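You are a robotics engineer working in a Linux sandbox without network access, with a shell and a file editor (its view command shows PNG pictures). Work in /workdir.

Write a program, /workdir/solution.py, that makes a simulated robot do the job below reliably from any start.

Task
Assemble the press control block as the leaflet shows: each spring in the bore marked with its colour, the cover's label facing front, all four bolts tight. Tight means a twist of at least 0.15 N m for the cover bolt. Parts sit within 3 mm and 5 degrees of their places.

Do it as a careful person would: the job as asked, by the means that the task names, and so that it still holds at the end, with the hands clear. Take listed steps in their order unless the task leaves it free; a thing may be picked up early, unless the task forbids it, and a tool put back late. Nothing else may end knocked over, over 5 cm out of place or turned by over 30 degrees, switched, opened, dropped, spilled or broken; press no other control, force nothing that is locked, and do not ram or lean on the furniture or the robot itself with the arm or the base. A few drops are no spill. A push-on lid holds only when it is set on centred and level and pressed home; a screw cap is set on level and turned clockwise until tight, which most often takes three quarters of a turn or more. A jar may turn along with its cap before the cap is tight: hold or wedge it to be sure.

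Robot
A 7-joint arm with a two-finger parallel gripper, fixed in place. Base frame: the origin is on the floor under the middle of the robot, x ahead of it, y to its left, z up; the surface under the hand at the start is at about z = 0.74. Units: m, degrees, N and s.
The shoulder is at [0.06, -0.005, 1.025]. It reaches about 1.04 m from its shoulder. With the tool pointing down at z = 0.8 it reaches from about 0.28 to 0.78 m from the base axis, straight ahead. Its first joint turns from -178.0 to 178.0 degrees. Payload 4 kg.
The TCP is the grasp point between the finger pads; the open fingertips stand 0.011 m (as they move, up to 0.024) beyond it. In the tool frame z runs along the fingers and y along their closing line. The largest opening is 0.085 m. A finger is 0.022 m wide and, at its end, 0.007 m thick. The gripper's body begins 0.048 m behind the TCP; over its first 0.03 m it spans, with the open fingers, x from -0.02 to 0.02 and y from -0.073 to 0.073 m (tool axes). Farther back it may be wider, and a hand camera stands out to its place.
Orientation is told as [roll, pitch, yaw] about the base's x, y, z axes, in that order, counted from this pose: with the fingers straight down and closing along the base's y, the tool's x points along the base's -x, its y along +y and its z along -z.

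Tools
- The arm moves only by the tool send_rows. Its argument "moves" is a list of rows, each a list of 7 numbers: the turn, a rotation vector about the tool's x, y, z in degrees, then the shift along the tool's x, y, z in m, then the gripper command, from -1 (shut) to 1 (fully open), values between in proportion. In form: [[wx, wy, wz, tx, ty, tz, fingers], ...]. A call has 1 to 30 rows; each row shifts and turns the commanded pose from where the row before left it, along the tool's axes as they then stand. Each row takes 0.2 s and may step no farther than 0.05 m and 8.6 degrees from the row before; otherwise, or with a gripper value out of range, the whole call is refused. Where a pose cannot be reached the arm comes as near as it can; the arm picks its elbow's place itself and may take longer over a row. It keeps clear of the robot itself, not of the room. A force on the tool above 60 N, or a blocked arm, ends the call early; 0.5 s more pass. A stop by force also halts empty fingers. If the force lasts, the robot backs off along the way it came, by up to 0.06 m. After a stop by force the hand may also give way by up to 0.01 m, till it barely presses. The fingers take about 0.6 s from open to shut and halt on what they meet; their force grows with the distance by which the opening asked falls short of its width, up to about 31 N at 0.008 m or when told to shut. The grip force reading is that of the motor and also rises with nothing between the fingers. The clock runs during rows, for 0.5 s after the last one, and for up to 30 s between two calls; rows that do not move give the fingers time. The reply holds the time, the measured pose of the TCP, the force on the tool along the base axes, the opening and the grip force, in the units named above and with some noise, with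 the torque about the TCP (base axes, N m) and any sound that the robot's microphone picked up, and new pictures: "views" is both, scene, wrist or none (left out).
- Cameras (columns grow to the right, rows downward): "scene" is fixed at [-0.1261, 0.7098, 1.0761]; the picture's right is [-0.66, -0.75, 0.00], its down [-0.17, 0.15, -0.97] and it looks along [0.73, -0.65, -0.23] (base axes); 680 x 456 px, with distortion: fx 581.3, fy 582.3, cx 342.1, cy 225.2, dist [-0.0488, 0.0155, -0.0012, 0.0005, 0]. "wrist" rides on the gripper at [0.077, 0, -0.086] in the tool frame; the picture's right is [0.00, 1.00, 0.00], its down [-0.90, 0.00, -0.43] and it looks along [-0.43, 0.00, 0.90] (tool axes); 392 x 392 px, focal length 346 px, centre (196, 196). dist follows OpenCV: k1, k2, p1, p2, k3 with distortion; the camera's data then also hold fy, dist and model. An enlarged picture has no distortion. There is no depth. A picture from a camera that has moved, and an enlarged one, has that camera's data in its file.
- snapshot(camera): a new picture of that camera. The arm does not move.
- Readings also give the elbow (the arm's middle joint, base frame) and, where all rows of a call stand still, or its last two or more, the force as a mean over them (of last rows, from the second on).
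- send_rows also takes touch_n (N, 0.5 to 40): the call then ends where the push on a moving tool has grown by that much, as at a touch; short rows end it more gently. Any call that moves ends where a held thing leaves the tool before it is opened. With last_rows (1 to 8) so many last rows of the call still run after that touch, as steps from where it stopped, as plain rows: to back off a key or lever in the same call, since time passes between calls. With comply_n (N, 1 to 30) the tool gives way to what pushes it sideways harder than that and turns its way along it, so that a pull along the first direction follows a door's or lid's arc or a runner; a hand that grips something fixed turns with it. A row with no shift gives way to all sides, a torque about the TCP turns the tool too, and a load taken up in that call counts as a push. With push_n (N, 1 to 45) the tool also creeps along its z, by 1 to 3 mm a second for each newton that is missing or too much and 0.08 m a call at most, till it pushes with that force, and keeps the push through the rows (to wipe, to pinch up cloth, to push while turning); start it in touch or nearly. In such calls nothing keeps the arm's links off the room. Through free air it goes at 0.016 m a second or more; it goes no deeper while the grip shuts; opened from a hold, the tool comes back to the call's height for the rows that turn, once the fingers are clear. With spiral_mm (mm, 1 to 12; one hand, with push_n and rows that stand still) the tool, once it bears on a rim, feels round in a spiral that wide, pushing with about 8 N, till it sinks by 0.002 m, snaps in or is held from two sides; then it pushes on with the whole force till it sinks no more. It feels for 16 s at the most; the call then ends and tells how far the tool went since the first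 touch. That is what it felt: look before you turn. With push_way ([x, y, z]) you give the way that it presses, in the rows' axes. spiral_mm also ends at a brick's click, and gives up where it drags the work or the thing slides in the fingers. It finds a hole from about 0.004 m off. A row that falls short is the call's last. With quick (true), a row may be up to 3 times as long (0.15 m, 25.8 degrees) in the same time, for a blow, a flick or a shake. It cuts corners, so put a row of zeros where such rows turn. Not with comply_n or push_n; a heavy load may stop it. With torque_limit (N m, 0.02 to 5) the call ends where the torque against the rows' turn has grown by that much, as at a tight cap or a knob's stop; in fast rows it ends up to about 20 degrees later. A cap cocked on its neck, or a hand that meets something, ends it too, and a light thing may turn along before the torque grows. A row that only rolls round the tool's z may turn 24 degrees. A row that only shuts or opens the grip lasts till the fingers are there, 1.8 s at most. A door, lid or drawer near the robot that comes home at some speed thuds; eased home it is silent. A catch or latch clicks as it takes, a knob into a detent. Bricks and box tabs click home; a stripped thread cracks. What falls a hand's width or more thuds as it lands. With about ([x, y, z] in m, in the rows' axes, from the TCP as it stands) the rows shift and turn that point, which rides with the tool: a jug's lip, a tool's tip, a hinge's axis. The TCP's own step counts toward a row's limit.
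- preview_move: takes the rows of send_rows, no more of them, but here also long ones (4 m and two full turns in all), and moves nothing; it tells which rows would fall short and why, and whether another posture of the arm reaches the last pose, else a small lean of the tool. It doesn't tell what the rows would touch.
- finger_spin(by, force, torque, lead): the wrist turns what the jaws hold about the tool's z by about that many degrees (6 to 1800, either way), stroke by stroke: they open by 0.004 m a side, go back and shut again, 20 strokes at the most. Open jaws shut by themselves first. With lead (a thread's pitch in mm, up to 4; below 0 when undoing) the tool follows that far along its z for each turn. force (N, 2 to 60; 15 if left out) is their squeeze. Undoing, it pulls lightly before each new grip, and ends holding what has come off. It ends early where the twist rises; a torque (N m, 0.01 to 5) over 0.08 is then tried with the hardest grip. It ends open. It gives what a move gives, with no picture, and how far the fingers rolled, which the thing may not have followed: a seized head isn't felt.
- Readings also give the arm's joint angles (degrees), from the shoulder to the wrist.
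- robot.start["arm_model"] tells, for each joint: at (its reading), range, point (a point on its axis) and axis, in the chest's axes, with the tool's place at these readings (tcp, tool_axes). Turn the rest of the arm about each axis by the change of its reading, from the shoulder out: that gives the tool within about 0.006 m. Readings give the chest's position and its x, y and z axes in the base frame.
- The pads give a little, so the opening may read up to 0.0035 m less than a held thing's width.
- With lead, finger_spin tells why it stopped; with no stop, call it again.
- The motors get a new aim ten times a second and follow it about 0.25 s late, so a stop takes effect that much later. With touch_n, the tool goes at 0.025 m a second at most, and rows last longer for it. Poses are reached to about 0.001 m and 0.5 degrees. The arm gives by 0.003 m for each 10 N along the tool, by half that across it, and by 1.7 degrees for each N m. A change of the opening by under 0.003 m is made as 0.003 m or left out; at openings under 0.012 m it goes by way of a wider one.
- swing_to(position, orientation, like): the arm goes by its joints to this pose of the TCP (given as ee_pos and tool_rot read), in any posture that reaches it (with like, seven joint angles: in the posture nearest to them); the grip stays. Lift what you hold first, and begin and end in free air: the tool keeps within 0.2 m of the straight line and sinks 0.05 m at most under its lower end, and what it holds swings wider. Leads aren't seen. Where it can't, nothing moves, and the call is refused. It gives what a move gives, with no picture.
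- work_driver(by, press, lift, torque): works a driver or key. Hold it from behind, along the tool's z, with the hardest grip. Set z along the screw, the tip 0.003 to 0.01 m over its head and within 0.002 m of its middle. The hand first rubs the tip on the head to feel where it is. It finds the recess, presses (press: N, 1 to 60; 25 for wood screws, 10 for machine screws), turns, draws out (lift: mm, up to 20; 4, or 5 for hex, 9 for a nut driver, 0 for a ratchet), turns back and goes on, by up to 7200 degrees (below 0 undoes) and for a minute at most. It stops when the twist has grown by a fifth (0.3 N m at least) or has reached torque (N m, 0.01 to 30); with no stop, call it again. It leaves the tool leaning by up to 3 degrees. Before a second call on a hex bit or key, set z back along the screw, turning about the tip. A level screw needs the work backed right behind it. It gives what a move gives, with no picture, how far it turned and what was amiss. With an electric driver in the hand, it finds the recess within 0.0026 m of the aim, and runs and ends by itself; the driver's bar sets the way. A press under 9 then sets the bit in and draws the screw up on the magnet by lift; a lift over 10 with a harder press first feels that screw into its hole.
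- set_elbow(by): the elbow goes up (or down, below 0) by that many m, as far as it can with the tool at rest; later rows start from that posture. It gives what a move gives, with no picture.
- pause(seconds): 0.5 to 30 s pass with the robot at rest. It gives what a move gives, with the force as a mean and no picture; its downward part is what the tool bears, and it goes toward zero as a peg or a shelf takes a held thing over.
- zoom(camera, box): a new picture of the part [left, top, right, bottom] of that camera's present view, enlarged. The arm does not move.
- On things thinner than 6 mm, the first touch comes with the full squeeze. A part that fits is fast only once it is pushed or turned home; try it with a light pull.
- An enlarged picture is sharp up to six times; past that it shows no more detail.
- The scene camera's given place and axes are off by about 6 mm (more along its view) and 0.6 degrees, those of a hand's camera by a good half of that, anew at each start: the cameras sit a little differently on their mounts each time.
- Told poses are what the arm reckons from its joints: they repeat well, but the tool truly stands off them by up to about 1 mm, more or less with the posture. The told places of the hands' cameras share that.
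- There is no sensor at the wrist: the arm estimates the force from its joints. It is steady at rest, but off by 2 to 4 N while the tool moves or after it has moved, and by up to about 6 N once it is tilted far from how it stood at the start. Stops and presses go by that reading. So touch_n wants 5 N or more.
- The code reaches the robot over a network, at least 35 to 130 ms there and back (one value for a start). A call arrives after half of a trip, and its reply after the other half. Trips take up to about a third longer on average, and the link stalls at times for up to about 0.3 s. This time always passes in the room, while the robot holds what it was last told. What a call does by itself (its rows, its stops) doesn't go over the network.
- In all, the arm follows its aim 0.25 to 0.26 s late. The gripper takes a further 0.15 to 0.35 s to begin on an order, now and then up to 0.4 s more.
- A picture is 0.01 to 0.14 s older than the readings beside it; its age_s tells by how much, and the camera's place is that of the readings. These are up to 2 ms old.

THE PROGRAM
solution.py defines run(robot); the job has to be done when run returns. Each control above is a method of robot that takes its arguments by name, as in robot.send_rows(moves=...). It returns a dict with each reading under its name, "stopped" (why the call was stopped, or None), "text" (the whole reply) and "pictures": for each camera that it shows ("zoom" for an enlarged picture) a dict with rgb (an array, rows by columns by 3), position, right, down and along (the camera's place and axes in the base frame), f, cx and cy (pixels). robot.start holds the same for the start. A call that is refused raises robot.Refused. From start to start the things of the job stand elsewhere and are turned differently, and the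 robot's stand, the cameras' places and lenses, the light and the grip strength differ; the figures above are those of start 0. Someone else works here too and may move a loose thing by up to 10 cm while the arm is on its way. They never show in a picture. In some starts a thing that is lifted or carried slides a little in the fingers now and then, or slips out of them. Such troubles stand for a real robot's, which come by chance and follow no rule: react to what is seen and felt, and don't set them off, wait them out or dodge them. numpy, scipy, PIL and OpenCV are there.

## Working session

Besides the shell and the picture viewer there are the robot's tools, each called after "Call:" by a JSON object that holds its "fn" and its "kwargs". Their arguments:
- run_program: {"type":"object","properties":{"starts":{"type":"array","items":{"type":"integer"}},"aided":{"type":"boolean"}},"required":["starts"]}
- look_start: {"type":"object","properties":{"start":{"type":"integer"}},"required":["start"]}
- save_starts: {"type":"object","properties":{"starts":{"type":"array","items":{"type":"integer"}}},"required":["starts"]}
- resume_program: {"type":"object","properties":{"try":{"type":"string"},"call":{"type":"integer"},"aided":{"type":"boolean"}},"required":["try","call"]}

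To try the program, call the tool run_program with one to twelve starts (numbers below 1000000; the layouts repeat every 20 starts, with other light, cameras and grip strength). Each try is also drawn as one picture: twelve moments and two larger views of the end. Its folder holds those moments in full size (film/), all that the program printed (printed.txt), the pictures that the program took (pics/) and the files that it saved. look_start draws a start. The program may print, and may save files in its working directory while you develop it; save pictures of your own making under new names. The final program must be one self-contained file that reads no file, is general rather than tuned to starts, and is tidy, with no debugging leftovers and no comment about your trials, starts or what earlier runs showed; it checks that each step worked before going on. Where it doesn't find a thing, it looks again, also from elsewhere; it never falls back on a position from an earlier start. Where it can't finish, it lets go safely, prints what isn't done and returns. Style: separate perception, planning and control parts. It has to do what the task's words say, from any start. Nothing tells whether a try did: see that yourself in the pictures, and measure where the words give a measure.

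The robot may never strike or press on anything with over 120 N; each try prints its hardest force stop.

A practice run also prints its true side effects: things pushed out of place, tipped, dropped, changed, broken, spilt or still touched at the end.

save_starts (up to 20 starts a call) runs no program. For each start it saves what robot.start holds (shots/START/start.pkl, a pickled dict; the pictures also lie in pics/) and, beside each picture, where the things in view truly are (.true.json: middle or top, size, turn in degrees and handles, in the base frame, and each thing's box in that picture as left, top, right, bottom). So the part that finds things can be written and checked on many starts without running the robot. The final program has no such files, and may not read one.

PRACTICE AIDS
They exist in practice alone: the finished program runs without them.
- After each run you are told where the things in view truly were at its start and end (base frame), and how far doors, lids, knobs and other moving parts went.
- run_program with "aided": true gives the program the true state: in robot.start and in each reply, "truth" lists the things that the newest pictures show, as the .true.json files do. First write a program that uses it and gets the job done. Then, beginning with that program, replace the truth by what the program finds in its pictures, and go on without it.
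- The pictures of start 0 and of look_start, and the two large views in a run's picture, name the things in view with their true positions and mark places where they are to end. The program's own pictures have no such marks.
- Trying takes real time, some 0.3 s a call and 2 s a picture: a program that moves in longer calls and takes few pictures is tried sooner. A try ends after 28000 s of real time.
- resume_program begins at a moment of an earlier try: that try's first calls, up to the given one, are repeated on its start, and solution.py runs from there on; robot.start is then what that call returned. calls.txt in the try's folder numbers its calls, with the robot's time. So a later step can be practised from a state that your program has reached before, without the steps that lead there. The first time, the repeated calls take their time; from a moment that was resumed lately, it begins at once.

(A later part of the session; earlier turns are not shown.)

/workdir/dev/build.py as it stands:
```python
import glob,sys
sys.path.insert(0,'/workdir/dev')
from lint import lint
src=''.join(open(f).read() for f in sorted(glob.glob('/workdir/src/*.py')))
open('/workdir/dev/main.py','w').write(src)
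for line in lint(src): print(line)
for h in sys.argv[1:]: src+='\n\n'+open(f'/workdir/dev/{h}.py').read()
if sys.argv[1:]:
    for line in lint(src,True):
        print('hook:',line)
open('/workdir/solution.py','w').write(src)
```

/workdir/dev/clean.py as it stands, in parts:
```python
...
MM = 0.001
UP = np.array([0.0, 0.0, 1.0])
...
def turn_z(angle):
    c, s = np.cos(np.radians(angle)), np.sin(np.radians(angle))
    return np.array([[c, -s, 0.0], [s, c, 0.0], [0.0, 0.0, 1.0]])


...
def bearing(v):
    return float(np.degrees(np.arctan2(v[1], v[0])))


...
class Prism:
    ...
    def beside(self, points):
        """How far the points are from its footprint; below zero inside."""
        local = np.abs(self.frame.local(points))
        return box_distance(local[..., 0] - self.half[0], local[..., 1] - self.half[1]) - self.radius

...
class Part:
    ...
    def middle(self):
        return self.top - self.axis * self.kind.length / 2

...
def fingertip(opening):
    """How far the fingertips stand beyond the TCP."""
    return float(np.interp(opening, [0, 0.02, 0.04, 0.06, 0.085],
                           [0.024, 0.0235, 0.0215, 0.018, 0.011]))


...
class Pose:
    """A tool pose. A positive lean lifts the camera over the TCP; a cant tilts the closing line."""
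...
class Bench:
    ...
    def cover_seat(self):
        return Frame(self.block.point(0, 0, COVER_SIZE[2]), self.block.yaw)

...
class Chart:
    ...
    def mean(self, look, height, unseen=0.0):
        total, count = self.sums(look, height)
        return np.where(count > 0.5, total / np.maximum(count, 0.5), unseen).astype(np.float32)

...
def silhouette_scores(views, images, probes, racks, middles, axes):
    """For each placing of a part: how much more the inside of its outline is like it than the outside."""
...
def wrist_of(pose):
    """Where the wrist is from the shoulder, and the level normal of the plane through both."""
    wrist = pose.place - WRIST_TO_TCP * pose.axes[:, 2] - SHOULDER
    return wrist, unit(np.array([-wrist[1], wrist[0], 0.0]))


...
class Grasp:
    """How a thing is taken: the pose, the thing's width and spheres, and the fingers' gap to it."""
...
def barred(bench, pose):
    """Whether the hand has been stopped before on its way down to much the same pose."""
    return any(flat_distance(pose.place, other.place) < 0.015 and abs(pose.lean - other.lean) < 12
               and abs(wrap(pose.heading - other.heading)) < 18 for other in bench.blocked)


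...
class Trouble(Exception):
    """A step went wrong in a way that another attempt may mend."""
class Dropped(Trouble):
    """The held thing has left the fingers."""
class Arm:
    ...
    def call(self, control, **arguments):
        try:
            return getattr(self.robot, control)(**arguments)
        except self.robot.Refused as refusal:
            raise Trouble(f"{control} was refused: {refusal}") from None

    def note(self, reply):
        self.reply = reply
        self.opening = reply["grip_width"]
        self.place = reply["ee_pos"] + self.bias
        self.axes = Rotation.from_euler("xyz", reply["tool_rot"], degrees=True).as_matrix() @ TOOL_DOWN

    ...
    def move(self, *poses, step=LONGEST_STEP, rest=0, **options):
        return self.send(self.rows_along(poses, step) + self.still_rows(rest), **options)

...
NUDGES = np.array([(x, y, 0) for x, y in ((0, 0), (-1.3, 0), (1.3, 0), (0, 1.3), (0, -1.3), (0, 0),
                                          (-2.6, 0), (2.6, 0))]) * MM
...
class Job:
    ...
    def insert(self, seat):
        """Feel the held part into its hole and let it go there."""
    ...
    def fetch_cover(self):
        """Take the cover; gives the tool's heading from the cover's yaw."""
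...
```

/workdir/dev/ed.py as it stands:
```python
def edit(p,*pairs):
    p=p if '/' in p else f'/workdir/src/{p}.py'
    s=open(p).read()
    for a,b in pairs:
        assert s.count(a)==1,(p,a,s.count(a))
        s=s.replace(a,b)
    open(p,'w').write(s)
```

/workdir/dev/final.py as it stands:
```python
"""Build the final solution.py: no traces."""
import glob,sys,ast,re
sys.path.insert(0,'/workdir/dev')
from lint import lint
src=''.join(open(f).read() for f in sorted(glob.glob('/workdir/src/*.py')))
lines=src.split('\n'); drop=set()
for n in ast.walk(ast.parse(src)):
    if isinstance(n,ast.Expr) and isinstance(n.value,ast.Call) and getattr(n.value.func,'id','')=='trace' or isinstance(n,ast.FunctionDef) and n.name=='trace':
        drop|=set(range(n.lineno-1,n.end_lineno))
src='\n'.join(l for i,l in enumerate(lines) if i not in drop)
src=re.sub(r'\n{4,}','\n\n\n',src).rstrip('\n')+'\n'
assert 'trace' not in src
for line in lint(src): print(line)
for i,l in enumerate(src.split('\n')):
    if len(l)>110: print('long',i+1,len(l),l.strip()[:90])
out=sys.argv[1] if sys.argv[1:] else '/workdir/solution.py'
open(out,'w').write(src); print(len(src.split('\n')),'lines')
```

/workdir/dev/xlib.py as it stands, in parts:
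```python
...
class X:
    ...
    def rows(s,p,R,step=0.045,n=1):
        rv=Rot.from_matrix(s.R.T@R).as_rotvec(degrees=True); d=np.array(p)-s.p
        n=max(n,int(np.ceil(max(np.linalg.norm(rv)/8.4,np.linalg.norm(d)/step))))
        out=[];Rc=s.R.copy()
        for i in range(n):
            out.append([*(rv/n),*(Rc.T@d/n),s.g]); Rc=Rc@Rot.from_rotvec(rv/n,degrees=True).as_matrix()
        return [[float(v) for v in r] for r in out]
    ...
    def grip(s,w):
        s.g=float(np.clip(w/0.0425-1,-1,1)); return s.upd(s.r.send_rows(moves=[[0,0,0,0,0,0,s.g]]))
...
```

```bash
cd /workdir; cat > /tmp/e.py <<'E'
import sys; sys.path.insert(0,'dev')
from ed import edit
edit('e_stray',('''    in_view = silhouette_scores(views, [np.maximum(*pair)[..., None] * np.float32((1, 0, 0)) for pair in masks],
                                probes, [], part.middle[None], part.axis[None])[0]
''','''    shown = [np.maximum(*pair)[..., None] * np.float32((1, 0, 0)) for pair in masks]
    in_view = silhouette_scores(views, shown, probes, [], part.middle[None], part.axis[None])[0]
'''))
edit('g_plan',('''    link = np.linspace((opening / 2 + 0.0255, fingertip(opening) - 0.051), (0.06, fingertip(opening) - 0.096), 8)
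''','''    link = np.linspace((opening / 2 + 0.0255, -0.051), (0.06, -0.096), 8) + (0, fingertip(opening))
'''),('''                place = (ahead, y[between].min() + width / 2, z[held].mean() + beyond - fingertip(width - play))
''','''                depth = z[held].mean() + beyond - fingertip(width - play)
                pose = Pose(part.middle + axes @ (ahead, y[between].min() + width / 2, depth), heading, lean)
'''),('''Grasp(Pose(part.middle + axes @ place, heading, lean), width, spheres, play=play), lean''','''Grasp(pose, width, spheres, play=play), lean'''),
('''    hopeless = set()
    for _, grasp, lean, end in sorted(options, key=lambda option: option[0] + 60 * barred(bench, option[1].pose)):
''','''    options.sort(key=lambda option: option[0] + 60 * barred(bench, option[1].pose))
    hopeless = set()
    for _, grasp, lean, end in options:
'''))
edit('i_job',('''            pose = grip.pose(bench.cover_seat.origin + turn_z(beside.heading) @ nudge - UP * MM, beside.heading)
''','''            top = bench.cover_seat.origin + turn_z(beside.heading) @ nudge - UP * MM
            pose = grip.pose(top, beside.heading)
'''))
E
python3 /tmp/e.py; python3 dev/final.py dev/clean.py; python3 dev/build.py h_debug
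```

```text
2635 lines
```

Call:
{"fn": "run_program", "kwargs": {"starts": [112,113,114,115,116,117,118,119,120,121,122,123]}}

```text
start 112: the program ran to its end; ended at 1020 s after 682 calls; force stops 0; side effects: none; picture: runs/047_start112/film.png
truly, at the start (base frame, m): valve cage middle [0.739, 0.388, 0.767], turned -3.0 degrees; hollow poppet middle [0.542, 0.254, 0.767], turned -85.0 degrees; green poppet spring middle [0.605, 0.235, 0.766], turned -90.0 degrees; valve cage middle [0.681, 0.079, 0.767], turned 129.0 degrees; hollow poppet middle [0.539, 0.176, 0.767], turned -176.0 degrees; red poppet spring middle [0.605, 0.327, 0.766], turned -90.0 degrees; valve cage middle [0.743, 0.447, 0.767], turned -110.0 degrees; hollow poppet middle [0.495, 0.199, 0.767], turned 152.0 degrees; blue poppet spring middle [0.605, 0.281, 0.766], turned -90.0 degrees; dowel pin middle [0.498, 0.035, 0.755], turned 150.0 degrees; dowel pin middle [0.594, -0.35, 0.755], turned 38.0 degrees; brass orifice middle [0.709, -0.064, 0.752], turned -85.0 degrees; blue control cover middle [0.482, -0.172, 0.756], turned -62.0 degrees; cover bolt middle [0.625, -0.26, 0.771], turned -90.0 degrees; cover bolt middle [0.625, -0.302, 0.771], turned -90.0 degrees; cover bolt middle [0.625, -0.344, 0.771], turned -90.0 degrees
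truly, at the end (base frame, m): blue control cover middle [0.579, 0.05, 0.812], turned -90.0 degrees; cover bolt middle [0.562, -0.032, 0.809], turned 53.0 degrees; cover bolt middle [0.598, -0.032, 0.809], turned 13.0 degrees; cover bolt middle [0.562, 0.132, 0.809], turned 42.0 degrees; cover bolt middle [0.598, 0.132, 0.809], turned 21.0 degrees; steel press block middle [0.58, 0.05, 0.768], turned -90.0 degrees; press control leaflet middle [0.875, 0.126, 0.873], turned -100.0 degrees; red hex key middle [0.535, -0.36, 0.785], turned -90.0 degrees
The block is assembled.
sim 1020 real 1169 pics 81

start 113: the program ran to its end; ended at 1062 s after 679 calls; force stops 0; side effects: none; picture: runs/047_start113/film.png
truly, at the start (base frame, m): valve cage middle [0.509, 0.221, 0.767], turned 16.0 degrees; hollow poppet middle [0.656, 0.165, 0.767], turned 132.0 degrees; green poppet spring middle [0.605, 0.135, 0.766], turned -90.0 degrees; valve cage middle [0.666, -0.035, 0.767], turned 150.0 degrees; hollow poppet middle [0.666, 0.114, 0.767], turned -109.0 degrees; red poppet spring middle [0.605, 0.227, 0.766], turned -90.0 degrees; valve cage middle [0.678, 0.47, 0.767], turned -164.0 degrees; hollow poppet middle [0.352, 0.196, 0.767], turned 145.0 degrees; blue poppet spring middle [0.605, 0.181, 0.766], turned -90.0 degrees; dowel pin middle [0.503, -0.069, 0.755], turned 13.0 degrees; dowel pin middle [0.688, -0.096, 0.755], turned 177.0 degrees; brass orifice middle [0.667, -0.317, 0.752], turned 99.0 degrees; blue control cover middle [0.443, -0.31, 0.756], turned -153.0 degrees; cover bolt middle [0.625, -0.36, 0.771], turned -90.0 degrees; cover bolt middle [0.625, -0.402, 0.771], turned -90.0 degrees; cover bolt middle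 [0.625, -0.444, 0.771], turned -90.0 degrees
truly, at the end (base frame, m): blue control cover middle [0.58, -0.05, 0.812], turned -90.0 degrees; cover bolt middle [0.562, -0.132, 0.809], turned -159.0 degrees; cover bolt middle [0.598, 0.032, 0.809], turned -132.0 degrees; cover bolt middle [0.562, 0.032, 0.809], turned 47.0 degrees; cover bolt middle [0.598, -0.132, 0.809], turned -150.0 degrees; steel press block middle [0.58, -0.05, 0.768], turned -90.0 degrees; press control leaflet middle [0.867, -0.032, 0.873], turned -101.0 degrees; red hex key middle [0.535, -0.46, 0.785], turned -90.0 degrees
The block is assembled.
sim 1062 real 1190 pics 82

start 114: the program ran to its end; ended at 1455 s after 954 calls; force stops 0; side effects: none; picture: runs/047_start114/film.png
truly, at the start (base frame, m): valve cage middle [0.688, 0.15, 0.767], turned -140.0 degrees; hollow poppet middle [0.745, 0.555, 0.767], turned 119.0 degrees; green poppet spring middle [0.605, 0.335, 0.766], turned -90.0 degrees; valve cage middle [0.545, 0.541, 0.767], turned 156.0 degrees; hollow poppet middle [0.669, 0.427, 0.767], turned -101.0 degrees; red poppet spring middle [0.605, 0.427, 0.766], turned -90.0 degrees; valve cage middle [0.68, 0.26, 0.767], turned -45.0 degrees; hollow poppet middle [0.398, 0.411, 0.767], turned -83.0 degrees; blue poppet spring middle [0.605, 0.381, 0.766], turned -90.0 degrees; dowel pin middle [0.679, -0.059, 0.755], turned -163.0 degrees; dowel pin middle [0.492, 0.08, 0.755], turned -35.0 degrees; brass orifice middle [0.44, 0.091, 0.752], turned 110.0 degrees; blue control cover middle [0.558, -0.064, 0.756], turned -98.0 degrees; cover bolt middle [0.625, -0.16, 0.771], turned -90.0 degrees; cover bolt middle [0.625, -0.202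, 0.771], turned -90.0 degrees; cover bolt middle [0.625, -0.244, 0.771], turned -90.0 degrees
truly, at the end (base frame, m): blue control cover middle [0.58, 0.151, 0.812], turned -90.0 degrees; cover bolt middle [0.598, 0.068, 0.809], turned 49.0 degrees; cover bolt middle [0.562, 0.232, 0.809], turned 46.0 degrees; cover bolt middle [0.562, 0.068, 0.809], turned 86.0 degrees; cover bolt middle [0.598, 0.232, 0.809], turned 153.0 degrees; steel press block middle [0.58, 0.15, 0.768], turned -90.0 degrees; press control leaflet middle [0.882, 0.066, 0.873], turned -89.0 degrees; red hex key middle [0.535, -0.26, 0.785], turned -90.0 degrees
green spring: it slipped out of the fingers
bolt 1: it slipped out of the fingers
bolt 1: it slipped out of the fingers
bolt 1: it slipped out of the fingers
The block is assembled.
sim 1455 real 1432 pics 159

start 115: the program ran to its end; ended at 1125 s after 761 calls; force stops 0; side effects: none; picture: runs/047_start115/film.png
truly, at the start (base frame, m): valve cage middle [0.673, 0.487, 0.767], turned -133.0 degrees; hollow poppet middle [0.345, 0.26, 0.767], turned 147.0 degrees; green poppet spring middle [0.549, 0.336, 0.759], turned -58.0 degrees; valve cage middle [0.463, 0.059, 0.767], turned -35.0 degrees; hollow poppet middle [0.424, 0.349, 0.767], turned 30.0 degrees; red poppet spring middle [0.605, 0.427, 0.766], turned -90.0 degrees; valve cage middle [0.463, 0.243, 0.767], turned -127.0 degrees; hollow poppet middle [0.687, 0.185, 0.767], turned 52.0 degrees; blue poppet spring middle [0.605, 0.381, 0.766], turned -90.0 degrees; dowel pin middle [0.718, -0.249, 0.755], turned 56.0 degrees; dowel pin middle [0.574, -0.37, 0.755], turned 5.0 degrees; brass orifice middle [0.674, -0.003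, 0.752], turned -152.0 degrees; blue control cover middle [0.419, -0.076, 0.756], turned -99.0 degrees; cover bolt middle [0.625, -0.16, 0.771], turned -90.0 degrees; cover bolt middle [0.625, -0.202, 0.771], turned -90.0 degrees; cover bolt middle [0.625, -0.244, 0.771], turned -90.0 degrees
truly, at the end (base frame, m): blue control cover middle [0.58, 0.15, 0.812], turned -90.0 degrees; cover bolt middle [0.562, 0.232, 0.809], turned 33.0 degrees; cover bolt middle [0.598, 0.068, 0.809], turned 1.0 degrees; cover bolt middle [0.562, 0.068, 0.809], turned 46.0 degrees; cover bolt middle [0.598, 0.232, 0.809], turned 56.0 degrees; steel press block middle [0.58, 0.15, 0.768], turned -90.0 degrees; red hex key middle [0.535, -0.26, 0.785], turned -90.0 degrees; press control leaflet middle [0.898, 0.261, 0.873], turned -106.0 degrees
poppet in the red bore: it slipped out of the fingers
The block is assembled.
sim 1125 real 1287 pics 104

start 116: the program ran to its end; ended at 1046 s after 670 calls; force stops 0; side effects: none; picture: runs/047_start116/film.png
truly, at the start (base frame, m): valve cage middle [0.477, 0.467, 0.767], turned -14.0 degrees; hollow poppet middle [0.457, 0.53, 0.767], turned -1.0 degrees; green poppet spring middle [0.7, 0.155, 0.759], turned -105.0 degrees; valve cage middle [0.543, 0.219, 0.767], turned 90.0 degrees; hollow poppet middle [0.699, 0.229, 0.767], turned 75.0 degrees; red poppet spring middle [0.655, 0.427, 0.766], turned -90.0 degrees; valve cage middle [0.449, 0.252, 0.767], turned -114.0 degrees; hollow poppet middle [0.804, 0.427, 0.767], turned 61.0 degrees; blue poppet spring middle [0.655, 0.381, 0.766], turned -90.0 degrees; dowel pin middle [0.724, 0.191, 0.755], turned 157.0 degrees; dowel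 pin middle [0.713, -0.096, 0.755], turned 105.0 degrees; brass orifice middle [0.524, 0.039, 0.752], turned 127.0 degrees; blue control cover middle [0.502, -0.104, 0.756], turned -55.0 degrees; cover bolt middle [0.675, -0.16, 0.771], turned -90.0 degrees; cover bolt middle [0.675, -0.202, 0.771], turned -90.0 degrees; cover bolt middle [0.675, -0.244, 0.771], turned -90.0 degrees
truly, at the end (base frame, m): blue control cover middle [0.63, 0.15, 0.812], turned -90.0 degrees; cover bolt middle [0.648, 0.068, 0.809], turned -7.0 degrees; cover bolt middle [0.612, 0.232, 0.809], turned 45.0 degrees; cover bolt middle [0.612, 0.068, 0.809], turned 36.0 degrees; cover bolt middle [0.648, 0.232, 0.809], turned 50.0 degrees; steel press block middle [0.63, 0.15, 0.768], turned -90.0 degrees; press control leaflet middle [0.921, 0.032, 0.873], turned -73.0 degrees; red hex key middle [0.585, -0.26, 0.785], turned -90.0 degrees
The block is assembled.
sim 1046 real 1259 pics 83

start 117: the program ran to its end; ended at 1248 s after 867 calls; force stops 0; side effects: none; picture: runs/047_start117/film.png
truly, at the start (base frame, m): valve cage middle [0.675, 0.045, 0.767], turned -72.0 degrees; hollow poppet middle [0.316, 0.403, 0.767], turned -105.0 degrees; green poppet spring middle [0.605, 0.235, 0.766], turned -90.0 degrees; valve cage middle [0.521, 0.208, 0.767], turned -60.0 degrees; hollow poppet middle [0.638, 0.531, 0.767], turned 132.0 degrees; red poppet spring middle [0.605, 0.327, 0.766], turned -90.0 degrees; valve cage middle [0.489, 0.004, 0.767], turned -22.0 degrees; hollow poppet middle [0.66, 0.225, 0.767], turned -75.0 degrees; blue poppet spring middle [0.605, 0.281, 0.766], turned -90.0 degrees; dowel pin middle [0.698, -0.314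, 0.755], turned -55.0 degrees; dowel pin middle [0.481, 0.09, 0.755], turned -161.0 degrees; brass orifice middle [0.484, -0.25, 0.752], turned 174.0 degrees; blue control cover middle [0.55, -0.167, 0.756], turned -98.0 degrees; cover bolt middle [0.625, -0.26, 0.771], turned -90.0 degrees; cover bolt middle [0.625, -0.302, 0.771], turned -90.0 degrees; cover bolt middle [0.625, -0.344, 0.771], turned -90.0 degrees
truly, at the end (base frame, m): blue control cover middle [0.58, 0.05, 0.812], turned -90.0 degrees; cover bolt middle [0.562, -0.032, 0.809], turned -140.0 degrees; cover bolt middle [0.598, -0.032, 0.809], turned -179.0 degrees; cover bolt middle [0.562, 0.132, 0.809], turned 74.0 degrees; cover bolt middle [0.598, 0.132, 0.809], turned 40.0 degrees; steel press block middle [0.58, 0.05, 0.768], turned -90.0 degrees; press control leaflet middle [0.878, 0.099, 0.873], turned -103.0 degrees; red hex key middle [0.535, -0.36, 0.785], turned -90.0 degrees
cage in the green bore: the cage is not where it was
poppet in the blue bore: it slipped out of the fingers
cover: it does not go on
The block is assembled.
sim 1248 real 1397 pics 134

start 118: the program ran to its end; ended at 994 s after 687 calls; force stops 0; side effects: none; picture: runs/047_start118/film.png
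truly, at the start (base frame, m): valve cage middle [0.752, 0.422, 0.767], turned 22.0 degrees; hollow poppet middle [0.391, 0.034, 0.767], turned 161.0 degrees; green poppet spring middle [0.493, 0.14, 0.759], turned -27.0 degrees; valve cage middle [0.674, 0.179, 0.767], turned 166.0 degrees; hollow poppet middle [0.754, 0.282, 0.767], turned 92.0 degrees; red poppet spring middle [0.605, 0.277, 0.766], turned -90.0 degrees; valve cage middle [0.71, 0.339, 0.767], turned -177.0 degrees; hollow poppet middle [0.5, 0.419, 0.767], turned -20.0 degrees; blue poppet spring middle [0.605, 0.231, 0.766], turned -90.0 degrees; dowel pin middle [0.724, -0.136, 0.755], turned -19.0 degrees; dowel pin middle [0.526, -0.125, 0.755], turned 64.0 degrees; brass orifice middle [0.473, -0.166, 0.752], turned -88.0 degrees; blue control cover middle [0.527, -0.247, 0.756], turned -88.0 degrees; cover bolt middle [0.625, -0.31, 0.771], turned -90.0 degrees; cover bolt middle [0.625, -0.352, 0.771], turned -90.0 degrees; cover bolt middle [0.625, -0.394, 0.771], turned -90.0 degrees
truly, at the end (base frame, m): blue control cover middle [0.579, 0.0, 0.812], turned -90.0 degrees; cover bolt middle [0.562, 0.082, 0.809], turned 8.0 degrees; cover bolt middle [0.562, -0.082, 0.809], turned -131.0 degrees; cover bolt middle [0.598, 0.082, 0.809], turned 46.0 degrees; cover bolt middle [0.598, -0.082, 0.809], turned -158.0 degrees; steel press block middle [0.58, 0.0, 0.768], turned -90.0 degrees; press control leaflet middle [0.905, -0.084, 0.873], turned -71.0 degrees; red hex key middle [0.535, -0.41, 0.785], turned -90.0 degrees
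The block is assembled.
sim 994 real 1127 pics 81

start 119: the program ran to its end; ended at 1055 s after 727 calls; force stops 0; side effects: none; picture: runs/047_start119/film.png
truly, at the start (base frame, m): valve cage middle [0.271, 0.507, 0.767], turned -36.0 degrees; hollow poppet middle [0.159, 0.54, 0.767], turned 130.0 degrees; green poppet spring middle [0.398, 0.579, 0.759], turned 37.0 degrees; valve cage middle [0.181, 0.651, 0.767], turned 171.0 degrees; hollow poppet middle [0.253, 0.387, 0.767], turned -72.0 degrees; red poppet spring middle [0.267, 0.659, 0.766], turned -45.0 degrees; valve cage middle [0.155, 0.447, 0.767], turned -126.0 degrees; hollow poppet middle [0.315, 0.757, 0.767], turned 134.0 degrees; blue poppet spring middle [0.3, 0.626, 0.766], turned -45.0 degrees; dowel pin middle [0.728, 0.139, 0.755], turned -133.0 degrees; dowel pin middle [0.744, 0.311, 0.755], turned -14.0 degrees; brass orifice middle [0.566, 0.181, 0.752], turned 168.0 degrees; blue control cover middle [0.42, 0.259, 0.756], turned -16.0 degrees; cover bolt middle [0.697, 0.258, 0.771], turned -45.0 degrees; cover bolt middle [0.726, 0.228, 0.771], turned -45.0 degrees; cover bolt middle [0.756, 0.199, 0.771], turned -45.0 degrees
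truly, at the end (base frame, m): blue control cover middle [0.445, 0.446, 0.812], turned -45.0 degrees; cover bolt middle [0.4, 0.516, 0.809], turned 87.0 degrees; cover bolt middle [0.491, 0.375, 0.809], turned -85.0 degrees; cover bolt middle [0.375, 0.491, 0.809], turned 94.0 degrees; cover bolt middle [0.516, 0.4, 0.809], turned -119.0 degrees; steel press block middle [0.445, 0.446, 0.768], turned -45.0 degrees; red hex key middle [0.704, 0.124, 0.785], turned -45.0 degrees
poppet in the red bore: it slipped out of the fingers
The block is assembled.
sim 1055 real 1174 pics 99

start 120: the program ran to its end; ended at 963 s after 668 calls; force stops 0; side effects: none; picture: runs/047_start120/film.png
truly, at the start (base frame, m): valve cage middle [0.666, 0.271, 0.767], turned -66.0 degrees; hollow poppet middle [0.434, 0.325, 0.767], turned -10.0 degrees; green poppet spring middle [0.605, 0.335, 0.766], turned -90.0 degrees; valve cage middle [0.682, 0.334, 0.767], turned 115.0 degrees; hollow poppet middle [0.68, 0.412, 0.767], turned -100.0 degrees; red poppet spring middle [0.605, 0.427, 0.766], turned -90.0 degrees; valve cage middle [0.359, 0.377, 0.767], turned 57.0 degrees; hollow poppet middle [0.453, 0.199, 0.767], turned -92.0 degrees; blue poppet spring middle [0.605, 0.381, 0.766], turned -90.0 degrees; dowel pin middle [0.717, 0.024, 0.755], turned -172.0 degrees; dowel pin middle [0.711, -0.098, 0.755], turned -154.0 degrees; brass orifice middle [0.513, 0.109, 0.752], turned 154.0 degrees; blue control cover middle [0.492, -0.079, 0.756], turned 47.0 degrees; cover bolt middle [0.625, -0.16, 0.771], turned -90.0 degrees; cover bolt middle [0.625, -0.202, 0.771], turned -90.0 degrees; cover bolt middle [0.625, -0.244, 0.771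], turned -90.0 degrees
truly, at the end (base frame, m): blue control cover middle [0.579, 0.15, 0.812], turned -90.0 degrees; cover bolt middle [0.598, 0.068, 0.809], turned -5.0 degrees; cover bolt middle [0.562, 0.232, 0.809], turned 49.0 degrees; cover bolt middle [0.562, 0.068, 0.809], turned 77.0 degrees; cover bolt middle [0.598, 0.232, 0.809], turned 53.0 degrees; steel press block middle [0.58, 0.15, 0.768], turned -90.0 degrees; press control leaflet middle [0.862, 0.281, 0.873], turned -89.0 degrees; red hex key middle [0.535, -0.26, 0.785], turned -90.0 degrees
The block is assembled.
sim 963 real 1110 pics 82

start 121: the program ran to its end; ended at 1107 s after 743 calls; force stops 0; side effects: none; picture: runs/047_start121/film.png
truly, at the start (base frame, m): valve cage middle [0.397, 0.27, 0.767], turned 119.0 degrees; hollow poppet middle [0.44, 0.363, 0.767], turned 18.0 degrees; green poppet spring middle [0.659, 0.174, 0.759], turned -38.0 degrees; valve cage middle [0.469, 0.131, 0.767], turned 98.0 degrees; hollow poppet middle [0.493, 0.377, 0.767], turned -101.0 degrees; red poppet spring middle [0.605, 0.327, 0.766], turned -90.0 degrees; valve cage middle [0.537, 0.235, 0.767], turned -142.0 degrees; hollow poppet middle [0.84, 0.381, 0.767], turned -127.0 degrees; blue poppet spring middle [0.605, 0.281, 0.766], turned -90.0 degrees; dowel pin middle [0.458, -0.204, 0.755], turned 56.0 degrees; dowel pin middle [0.585, -0.078, 0.755], turned -1.0 degrees; brass orifice middle [0.558, -0.424, 0.752], turned 96.0 degrees; blue control cover middle [0.553, -0.216, 0.756], turned -82.0 degrees; cover bolt middle [0.625, -0.26, 0.771], turned -90.0 degrees; cover bolt middle [0.625, -0.302, 0.771], turned -90.0 degrees; cover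 bolt middle [0.625, -0.344, 0.771], turned -90.0 degrees
truly, at the end (base frame, m): blue control cover middle [0.581, 0.05, 0.812], turned -90.0 degrees; cover bolt middle [0.599, -0.032, 0.809], turned 141.0 degrees; cover bolt middle [0.562, 0.132, 0.809], turned 42.0 degrees; cover bolt middle [0.563, -0.032, 0.809], turned -138.0 degrees; cover bolt middle [0.598, 0.132, 0.809], turned 33.0 degrees; steel press block middle [0.581, 0.05, 0.768], turned -90.0 degrees; press control leaflet middle [0.838, -0.014, 0.873], turned -103.0 degrees; red hex key middle [0.535, -0.36, 0.785], turned -90.0 degrees
cage in the red bore: the cage is not where it was
The block is assembled.
sim 1107 real 1253 pics 101

start 122: the program ran to its end; ended at 965 s after 646 calls; force stops 0; side effects: none; picture: runs/047_start122/film.png
truly, at the start (base frame, m): valve cage middle [0.662, 0.38, 0.767], turned -160.0 degrees; hollow poppet middle [0.612, 0.465, 0.767], turned 168.0 degrees; green poppet spring middle [0.504, 0.05, 0.759], turned -29.0 degrees; valve cage middle [0.692, 0.162, 0.767], turned 121.0 degrees; hollow poppet middle [0.502, 0.215, 0.767], turned -71.0 degrees; red poppet spring middle [0.605, 0.227, 0.766], turned -90.0 degrees; valve cage middle [0.452, 0.123, 0.767], turned 153.0 degrees; hollow poppet middle [0.486, -0.058, 0.767], turned 174.0 degrees; blue poppet spring middle [0.605, 0.181, 0.766], turned -90.0 degrees; dowel pin middle [0.692, -0.344, 0.755], turned -160.0 degrees; dowel pin middle [0.708, -0.425, 0.755], turned -169.0 degrees; brass orifice middle [0.467, -0.138, 0.752], turned 141.0 degrees; blue control cover middle [0.457, -0.315, 0.756], turned -125.0 degrees; cover bolt middle [0.625,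 -0.36, 0.771], turned -90.0 degrees; cover bolt middle [0.625, -0.402, 0.771], turned -90.0 degrees; cover bolt middle [0.625, -0.444, 0.771], turned -90.0 degrees
truly, at the end (base frame, m): blue control cover middle [0.58, -0.05, 0.812], turned -90.0 degrees; cover bolt middle [0.562, -0.132, 0.809], turned -146.0 degrees; cover bolt middle [0.598, 0.032, 0.809], turned 97.0 degrees; cover bolt middle [0.562, 0.032, 0.809], turned 88.0 degrees; cover bolt middle [0.598, -0.132, 0.809], turned -146.0 degrees; steel press block middle [0.58, -0.05, 0.768], turned -90.0 degrees; press control leaflet middle [0.891, -0.047, 0.873], turned -105.0 degrees; red hex key middle [0.535, -0.46, 0.785], turned -90.0 degrees
The block is assembled.
sim 965 real 1064 pics 81

start 123: the program ran to its end; ended at 964 s after 659 calls; force stops 0; side effects: none; picture: runs/047_start123/film.png
truly, at the start (base frame, m): valve cage middle [0.402, 0.187, 0.767], turned -72.0 degrees; hollow poppet middle [0.733, 0.233, 0.767], turned -101.0 degrees; green poppet spring middle [0.605, 0.235, 0.766], turned -90.0 degrees; valve cage middle [0.769, 0.317, 0.767], turned 27.0 degrees; hollow poppet middle [0.786, 0.233, 0.767], turned -49.0 degrees; red poppet spring middle [0.605, 0.327, 0.766], turned -90.0 degrees; valve cage middle [0.686, 0.146, 0.767], turned 9.0 degrees; hollow poppet middle [0.494, 0.233, 0.767], turned 70.0 degrees; blue poppet spring middle [0.605, 0.281, 0.766], turned -90.0 degrees; dowel pin middle [0.504, 0.041, 0.755], turned 61.0 degrees; dowel pin middle [0.653, -0.074, 0.755], turned -93.0 degrees; brass orifice middle [0.679, -0.065, 0.752], turned 62.0 degrees; blue control cover middle [0.438, -0.072, 0.756], turned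 -81.0 degrees; cover bolt middle [0.625, -0.26, 0.771], turned -90.0 degrees; cover bolt middle [0.625, -0.302, 0.771], turned -90.0 degrees; cover bolt middle [0.625, -0.344, 0.771], turned -90.0 degrees
truly, at the end (base frame, m): blue control cover middle [0.58, 0.05, 0.812], turned -90.0 degrees; cover bolt middle [0.562, -0.032, 0.809], turned -175.0 degrees; cover bolt middle [0.598, 0.132, 0.809], turned 81.0 degrees; cover bolt middle [0.598, -0.032, 0.809], turned -166.0 degrees; cover bolt middle [0.562, 0.132, 0.809], turned 39.0 degrees; steel press block middle [0.58, 0.05, 0.768], turned -90.0 degrees; press control leaflet middle [0.899, -0.045, 0.873], turned -95.0 degrees; red hex key middle [0.535, -0.36, 0.785], turned -90.0 degrees
The block is assembled.
sim 964 real 1115 pics 81
```

```bash
cd /workdir; awk '/STEP bolt 1/{f=1} /STEP bolt 2/{f=0} f' runs/047_start114/trace.txt | grep -v -E "standing|free|flat|fallen" | cut -c1-190 | head -60; echo; awk '/STEP cover/{f=1} /STEP bolt 1/{f=0} f' runs/047_start117/trace.txt | cut -c1-170
```

```text
595 p84 STEP bolt 1
601 p85 locate bolt share=0.78 moved=[-0.08, -1.83, 0.0] painted=1.0 
601 p85 plan bolt 1 lean=0.0 roll=-30.0 top=[625.01, -285.59, 798.75] 
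605 p85 took width=13.2 short=0.0 
609 p85 STOP send_rows stopped in row 15: the held thing left the tool; the commanded pose is now the measured one [0.6689, -0.0195, 0.9057] 0.0
609 p85 SOUND heard thud
609 p85 PRINT bolt 1: it slipped out of the fingers
616 p86 cover share=0.99 moved=[5.22, -0.16, -0.69] yaw=0.02 
616 p86 block moved=[0.09, 0.88, 0.0] yaw=-0.17 
642 p98 stock 3 [] 
642 p98 lead bolt best=0.65 at=[679.23, -7.63, 744.75] 
642 p98 lead bolt best=0.41 at=[624.84, -283.55, 766.25] 
642 p98 lead bolt best=0.35 at=[632.58, -115.57, 815.25] 
642 p98 lead bolt best=0.32 at=[596.82, 55.49, 832.75] 
642 p98 lead bolt best=0.32 at=[548.85, 78.05, 881.75] 
656 p101 EXAM bolt views=3.0 near=[679.23, -7.63, 744.75] mid=[676.36, -28.66, 746.21] tilt=86.82 az=82.27 
656 p101 righting lean=-20.0 roll=82.85 width=13.0 down=66.82 to=[550.17, -135.69, 791.06] 
669 p101 took width=13.2 short=0.0 
680 p101 elbow to=[13.3, 69.8, 9.4, 57.2, 39.4, 101.0, -137.8] 
681 p101 STOP send_rows stopped in row 2: the held thing left the tool; the commanded pose is now the measured one [0.5496, -0.1365, 0.8214] 0.0
681 p101 PRINT bolt 1: it slipped out of the fingers
693 p102 cover share=1.0 moved=[5.36, -0.1, -0.64] yaw=0.02 
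693 p102 block moved=[-0.19, -0.09, 0.0] yaw=0.02 
720 p114 stock 3 [] 
720 p114 lead bolt best=0.67 at=[528.89, -202.53, 744.75] 
720 p114 lead bolt best=0.41 at=[624.8, -283.63, 766.25] 
720 p114 lead bolt best=0.37 at=[632.48, -115.64, 815.25] 
720 p114 lead bolt best=0.32 at=[548.69, 77.95, 881.75] 
720 p114 lead bolt best=0.28 at=[598.17, 55.4, 832.75] 
741 p116 elbow to=[29.7, 39.7, 21.3, 128.5, 88.5, 35.0, -161.7] 
742 p117 EXAM bolt views=3.0 near=[528.89, -202.53, 744.75] mid=[529.09, -181.6, 746.21] tilt=86.82 az=-85.18 
742 p117 righting lean=0.0 roll=61.74 width=13.0 down=0.0 to=[437.26, -222.81, 766.64] 
757 p117 took width=12.7 short=0.0 
765 p117 set down short=0.34 
776 p120 EXAM bolt views=3.0 near=[443.39, -200.94, 746.21] mid=[443.17, -201.37, 746.21] tilt=86.82 az=-105.61 
776 p120 righting lean=-20.0 roll=74.99 width=13.0 down=66.82 to=[410.54, -315.19, 791.06] 
792 p120 took width=12.7 short=0.0 
794 p120 STOP send_rows stopped in row 4: the held thing left the tool; the commanded pose is now the measured one [0.4367, -0.2261, 0.8389] 0.0
794 p120 PRINT bolt 1: it slipped out of the fingers
804 p121 cover share=0.99 moved=[5.28, -0.11, -0.88] yaw=-0.01 
804 p121 block moved=[0.15, 0.04, 0.0] yaw=-0.03 
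831 p133 stock 3 [] 
831 p133 lead bolt best=0.66 at=[437.25, -251.81, 744.75] 
831 p133 lead bolt best=0.41 at=[624.7, -283.62, 766.25] 
831 p133 lead bolt best=0.39 at=[632.48, -115.63, 815.25] 
831 p133 lead bolt best=0.32 at=[593.76, 55.43, 832.75] 
831 p133 lead bolt best=0.32 at=[548.8, 78.01, 881.75] 
848 p136 EXAM bolt views=3.0 near=[437.25, -251.81, 744.75] mid=[438.94, -231.46, 746.21] tilt=86.82 az=-91.93 
848 p136 righting lean=-20.0 roll=58.03 width=13.0 down=66.82 to=[433.59, -362.71, 791.06] 
859 p136 took width=12.7 short=0.0 
869 p136 elbow to=[-68.1, 71.5, 1.4, 52.5, -47.4, 106.7, 139.4] 
875 p136 set down short=0.25 
888 p139 EXAM bolt views=3.0 near=[443.1, -344.82, 767.25] mid=[444.76, -342.95, 767.25] tilt=0.0 az=0.0 
892 p140 locate bolt share=0.75 moved=[0.01, -0.82, 0.0] painted=1.0 
892 p140 plan bolt 1 lean=0.0 roll=0.0 top=[444.77, -343.76, 793.75] 
902 p140 took width=13.2 short=0.0 
908 p141 hole share=1.0 moved=[0.66, 0.86, 0.0] 
914 p141 insert entry=38.88 force=[-1.8, -0.6, 1.6] 
918 p142 seated bolt share=0.74 height=1.0 slope=2.11 
918 p142 SEAT bolt top=[598.72, 233.78, 841.75] 

562 p94 STEP cover
566 p95 cover share=0.99 moved=[0.27, 0.68, -0.1] yaw=0.13 
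566 p95 label evidence=0.32 upright=1.0 
569 p96 cover share=0.89 moved=[0.07, -0.36, -0.26] yaw=0.02 
576 p96 took width=55.9 short=0.0 
580 p97 HAND cover top=[611.55, 50.16, 865.18] heading=89.92 
580 p97 grip share=0.94 shift=[0.11, -0.47, -0.59] tilt=0.16 
580 p97 marks n=2.0 shift=[0.23, -0.2, 0.0] 
584 p97 cover on short=5.58 force=[0.0, 0.3, -5.8] 
591 p97 cover on short=5.48 force=[-0.8, 1.4, -4.2] 
598 p97 cover on short=5.68 force=[-0.5, -2.8, -5.3] 
603 p97 cover on short=5.58 force=[1.4, -0.4, -5.3] 
610 p97 cover on short=5.78 force=[0.0, 1.2, -4.6] 
614 p97 cover on short=5.78 force=[-0.6, 1.5, -6.2] 
619 p97 cover on short=19.58 force=[2.4, 1.2, -5.7] 
626 p97 cover on short=19.28 force=[-0.5, 0.8, -3.8] 
626 p97 PRINT cover: it does not go on
632 p97 set down short=5.26 
645 p98 block moved=[-0.11, 0.1, 0.0] yaw=0.1 
671 p110 body cost=64.7 at=[550.09, -167.88, 758.72] angles=[171.88, -0.05, -5.45] 
671 p110 stock 4 [] 
680 p111 cover share=1.0 moved=[-1.07, 0.31, -0.24] yaw=0.05 
680 p111 label evidence=0.33 upright=1.0 
683 p112 cover share=0.91 moved=[0.38, 0.07, -0.23] yaw=0.04 
691 p112 took width=55.9 short=0.0 
695 p113 HAND cover top=[611.87, 49.55, 864.3] heading=90.03 
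695 p113 grip share=0.97 shift=[-0.48, -0.37, -0.54] tilt=-0.05 
695 p113 marks n=2.0 shift=[-0.15, -0.12, 0.0] 
702 p113 cover on short=0.0 force=[0.6, 0.8, -4.1] 
705 p114 cover share=0.95 moved=[-0.04, -0.06, -0.39] yaw=0.04 
```

```bash
cd /workdir; cat > /tmp/e.py <<'E'
import sys; sys.path.insert(0,'dev')
from ed import edit
edit('h_arm',('''    def send(self, rows, **options):
        """Run the rows; tells whether a touch that was asked for ended them."""
        for first in range(0, len(rows), self.MOST_ROWS):
            self.note(self.call("send_rows", moves=rows[first:first + self.MOST_ROWS], **options))
            stop = self.reply["stopped"]
            if stop and "left the tool" in stop:
                raise Dropped("it slipped out of the fingers")
            if stop and ("as was asked" in stop or "torque" in stop):
                return True
            if stop:
                raise Trouble(stop)
        return False
''','''    def act(self, control, **arguments):
        """Use a control that moves the arm; tells whether a touch that was asked for ended the move."""
        self.note(self.call(control, **arguments))
        stop = self.reply["stopped"]
        if stop and "left the tool" in stop:
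            raise Dropped("it slipped out of the fingers")
        if stop and not ("as was asked" in stop or "torque" in stop):
            raise Trouble(stop)
        return bool(stop)

    def send(self, rows, **options):
        return any(self.act("send_rows", moves=rows[first:first + self.MOST_ROWS], **options)
                   for first in range(0, len(rows), self.MOST_ROWS))
'''),('''self.note(self.call("set_elbow", by=0.3))''','''self.act("set_elbow", by=0.3)'''),
('''            self.note(self.call("swing_to", position=list(self.reply["ee_pos"]),
                                orientation=list(self.reply["tool_rot"]),
                                like=[bearing(wrist_of(pose)[0]), 25, 0, 85, 0, 70, roll]))
''','''            self.act("swing_to", position=list(self.reply["ee_pos"]),
                     orientation=list(self.reply["tool_rot"]),
                     like=[bearing(wrist_of(pose)[0]), 25, 0, 85, 0, 70, roll])
'''))
edit('i_job',('''    def fit_cover(self):
        turn = self.fetch_cover()
        bench, planned = self.bench, self.held.grip
''','''    def aim_cover(self, turn):
        """Hold the cover over the block with the marks in view; gives the heading and the true grip."""
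        bench, planned = self.bench, self.held.grip
'''),('''            raise Trouble("the block is not where it was")
        for nudge in NUDGES:
            top = bench.cover_seat.origin + turn_z(beside.heading) @ nudge - UP * MM
            pose = grip.pose(top, beside.heading)
''','''            raise Trouble("the block is not where it was")
        return beside.heading, grip

    def fit_cover(self):
        turn, bench = self.fetch_cover(), self.bench
        for nudge in NUDGES:
            heading, grip = self.aim_cover(turn)
            pose = grip.pose(bench.cover_seat.origin + turn_z(heading) @ nudge - UP * MM, heading)
'''))
E
python3 /tmp/e.py; python3 dev/final.py dev/clean.py; grep -h -E "STOP (set_elbow|swing_to)" runs/04*/trace.txt runs/03*/trace.txt | cut -c1-200 | sort | uniq -c | head; grep -h -c "elbow" runs/04[0-7]*/trace.txt | paste -sd+ | bc
```

```text
2640 linesbash: bc: command not found
```

```bash
cd /workdir; python3 dev/build.py h_debug
```

```text
(no output)
```

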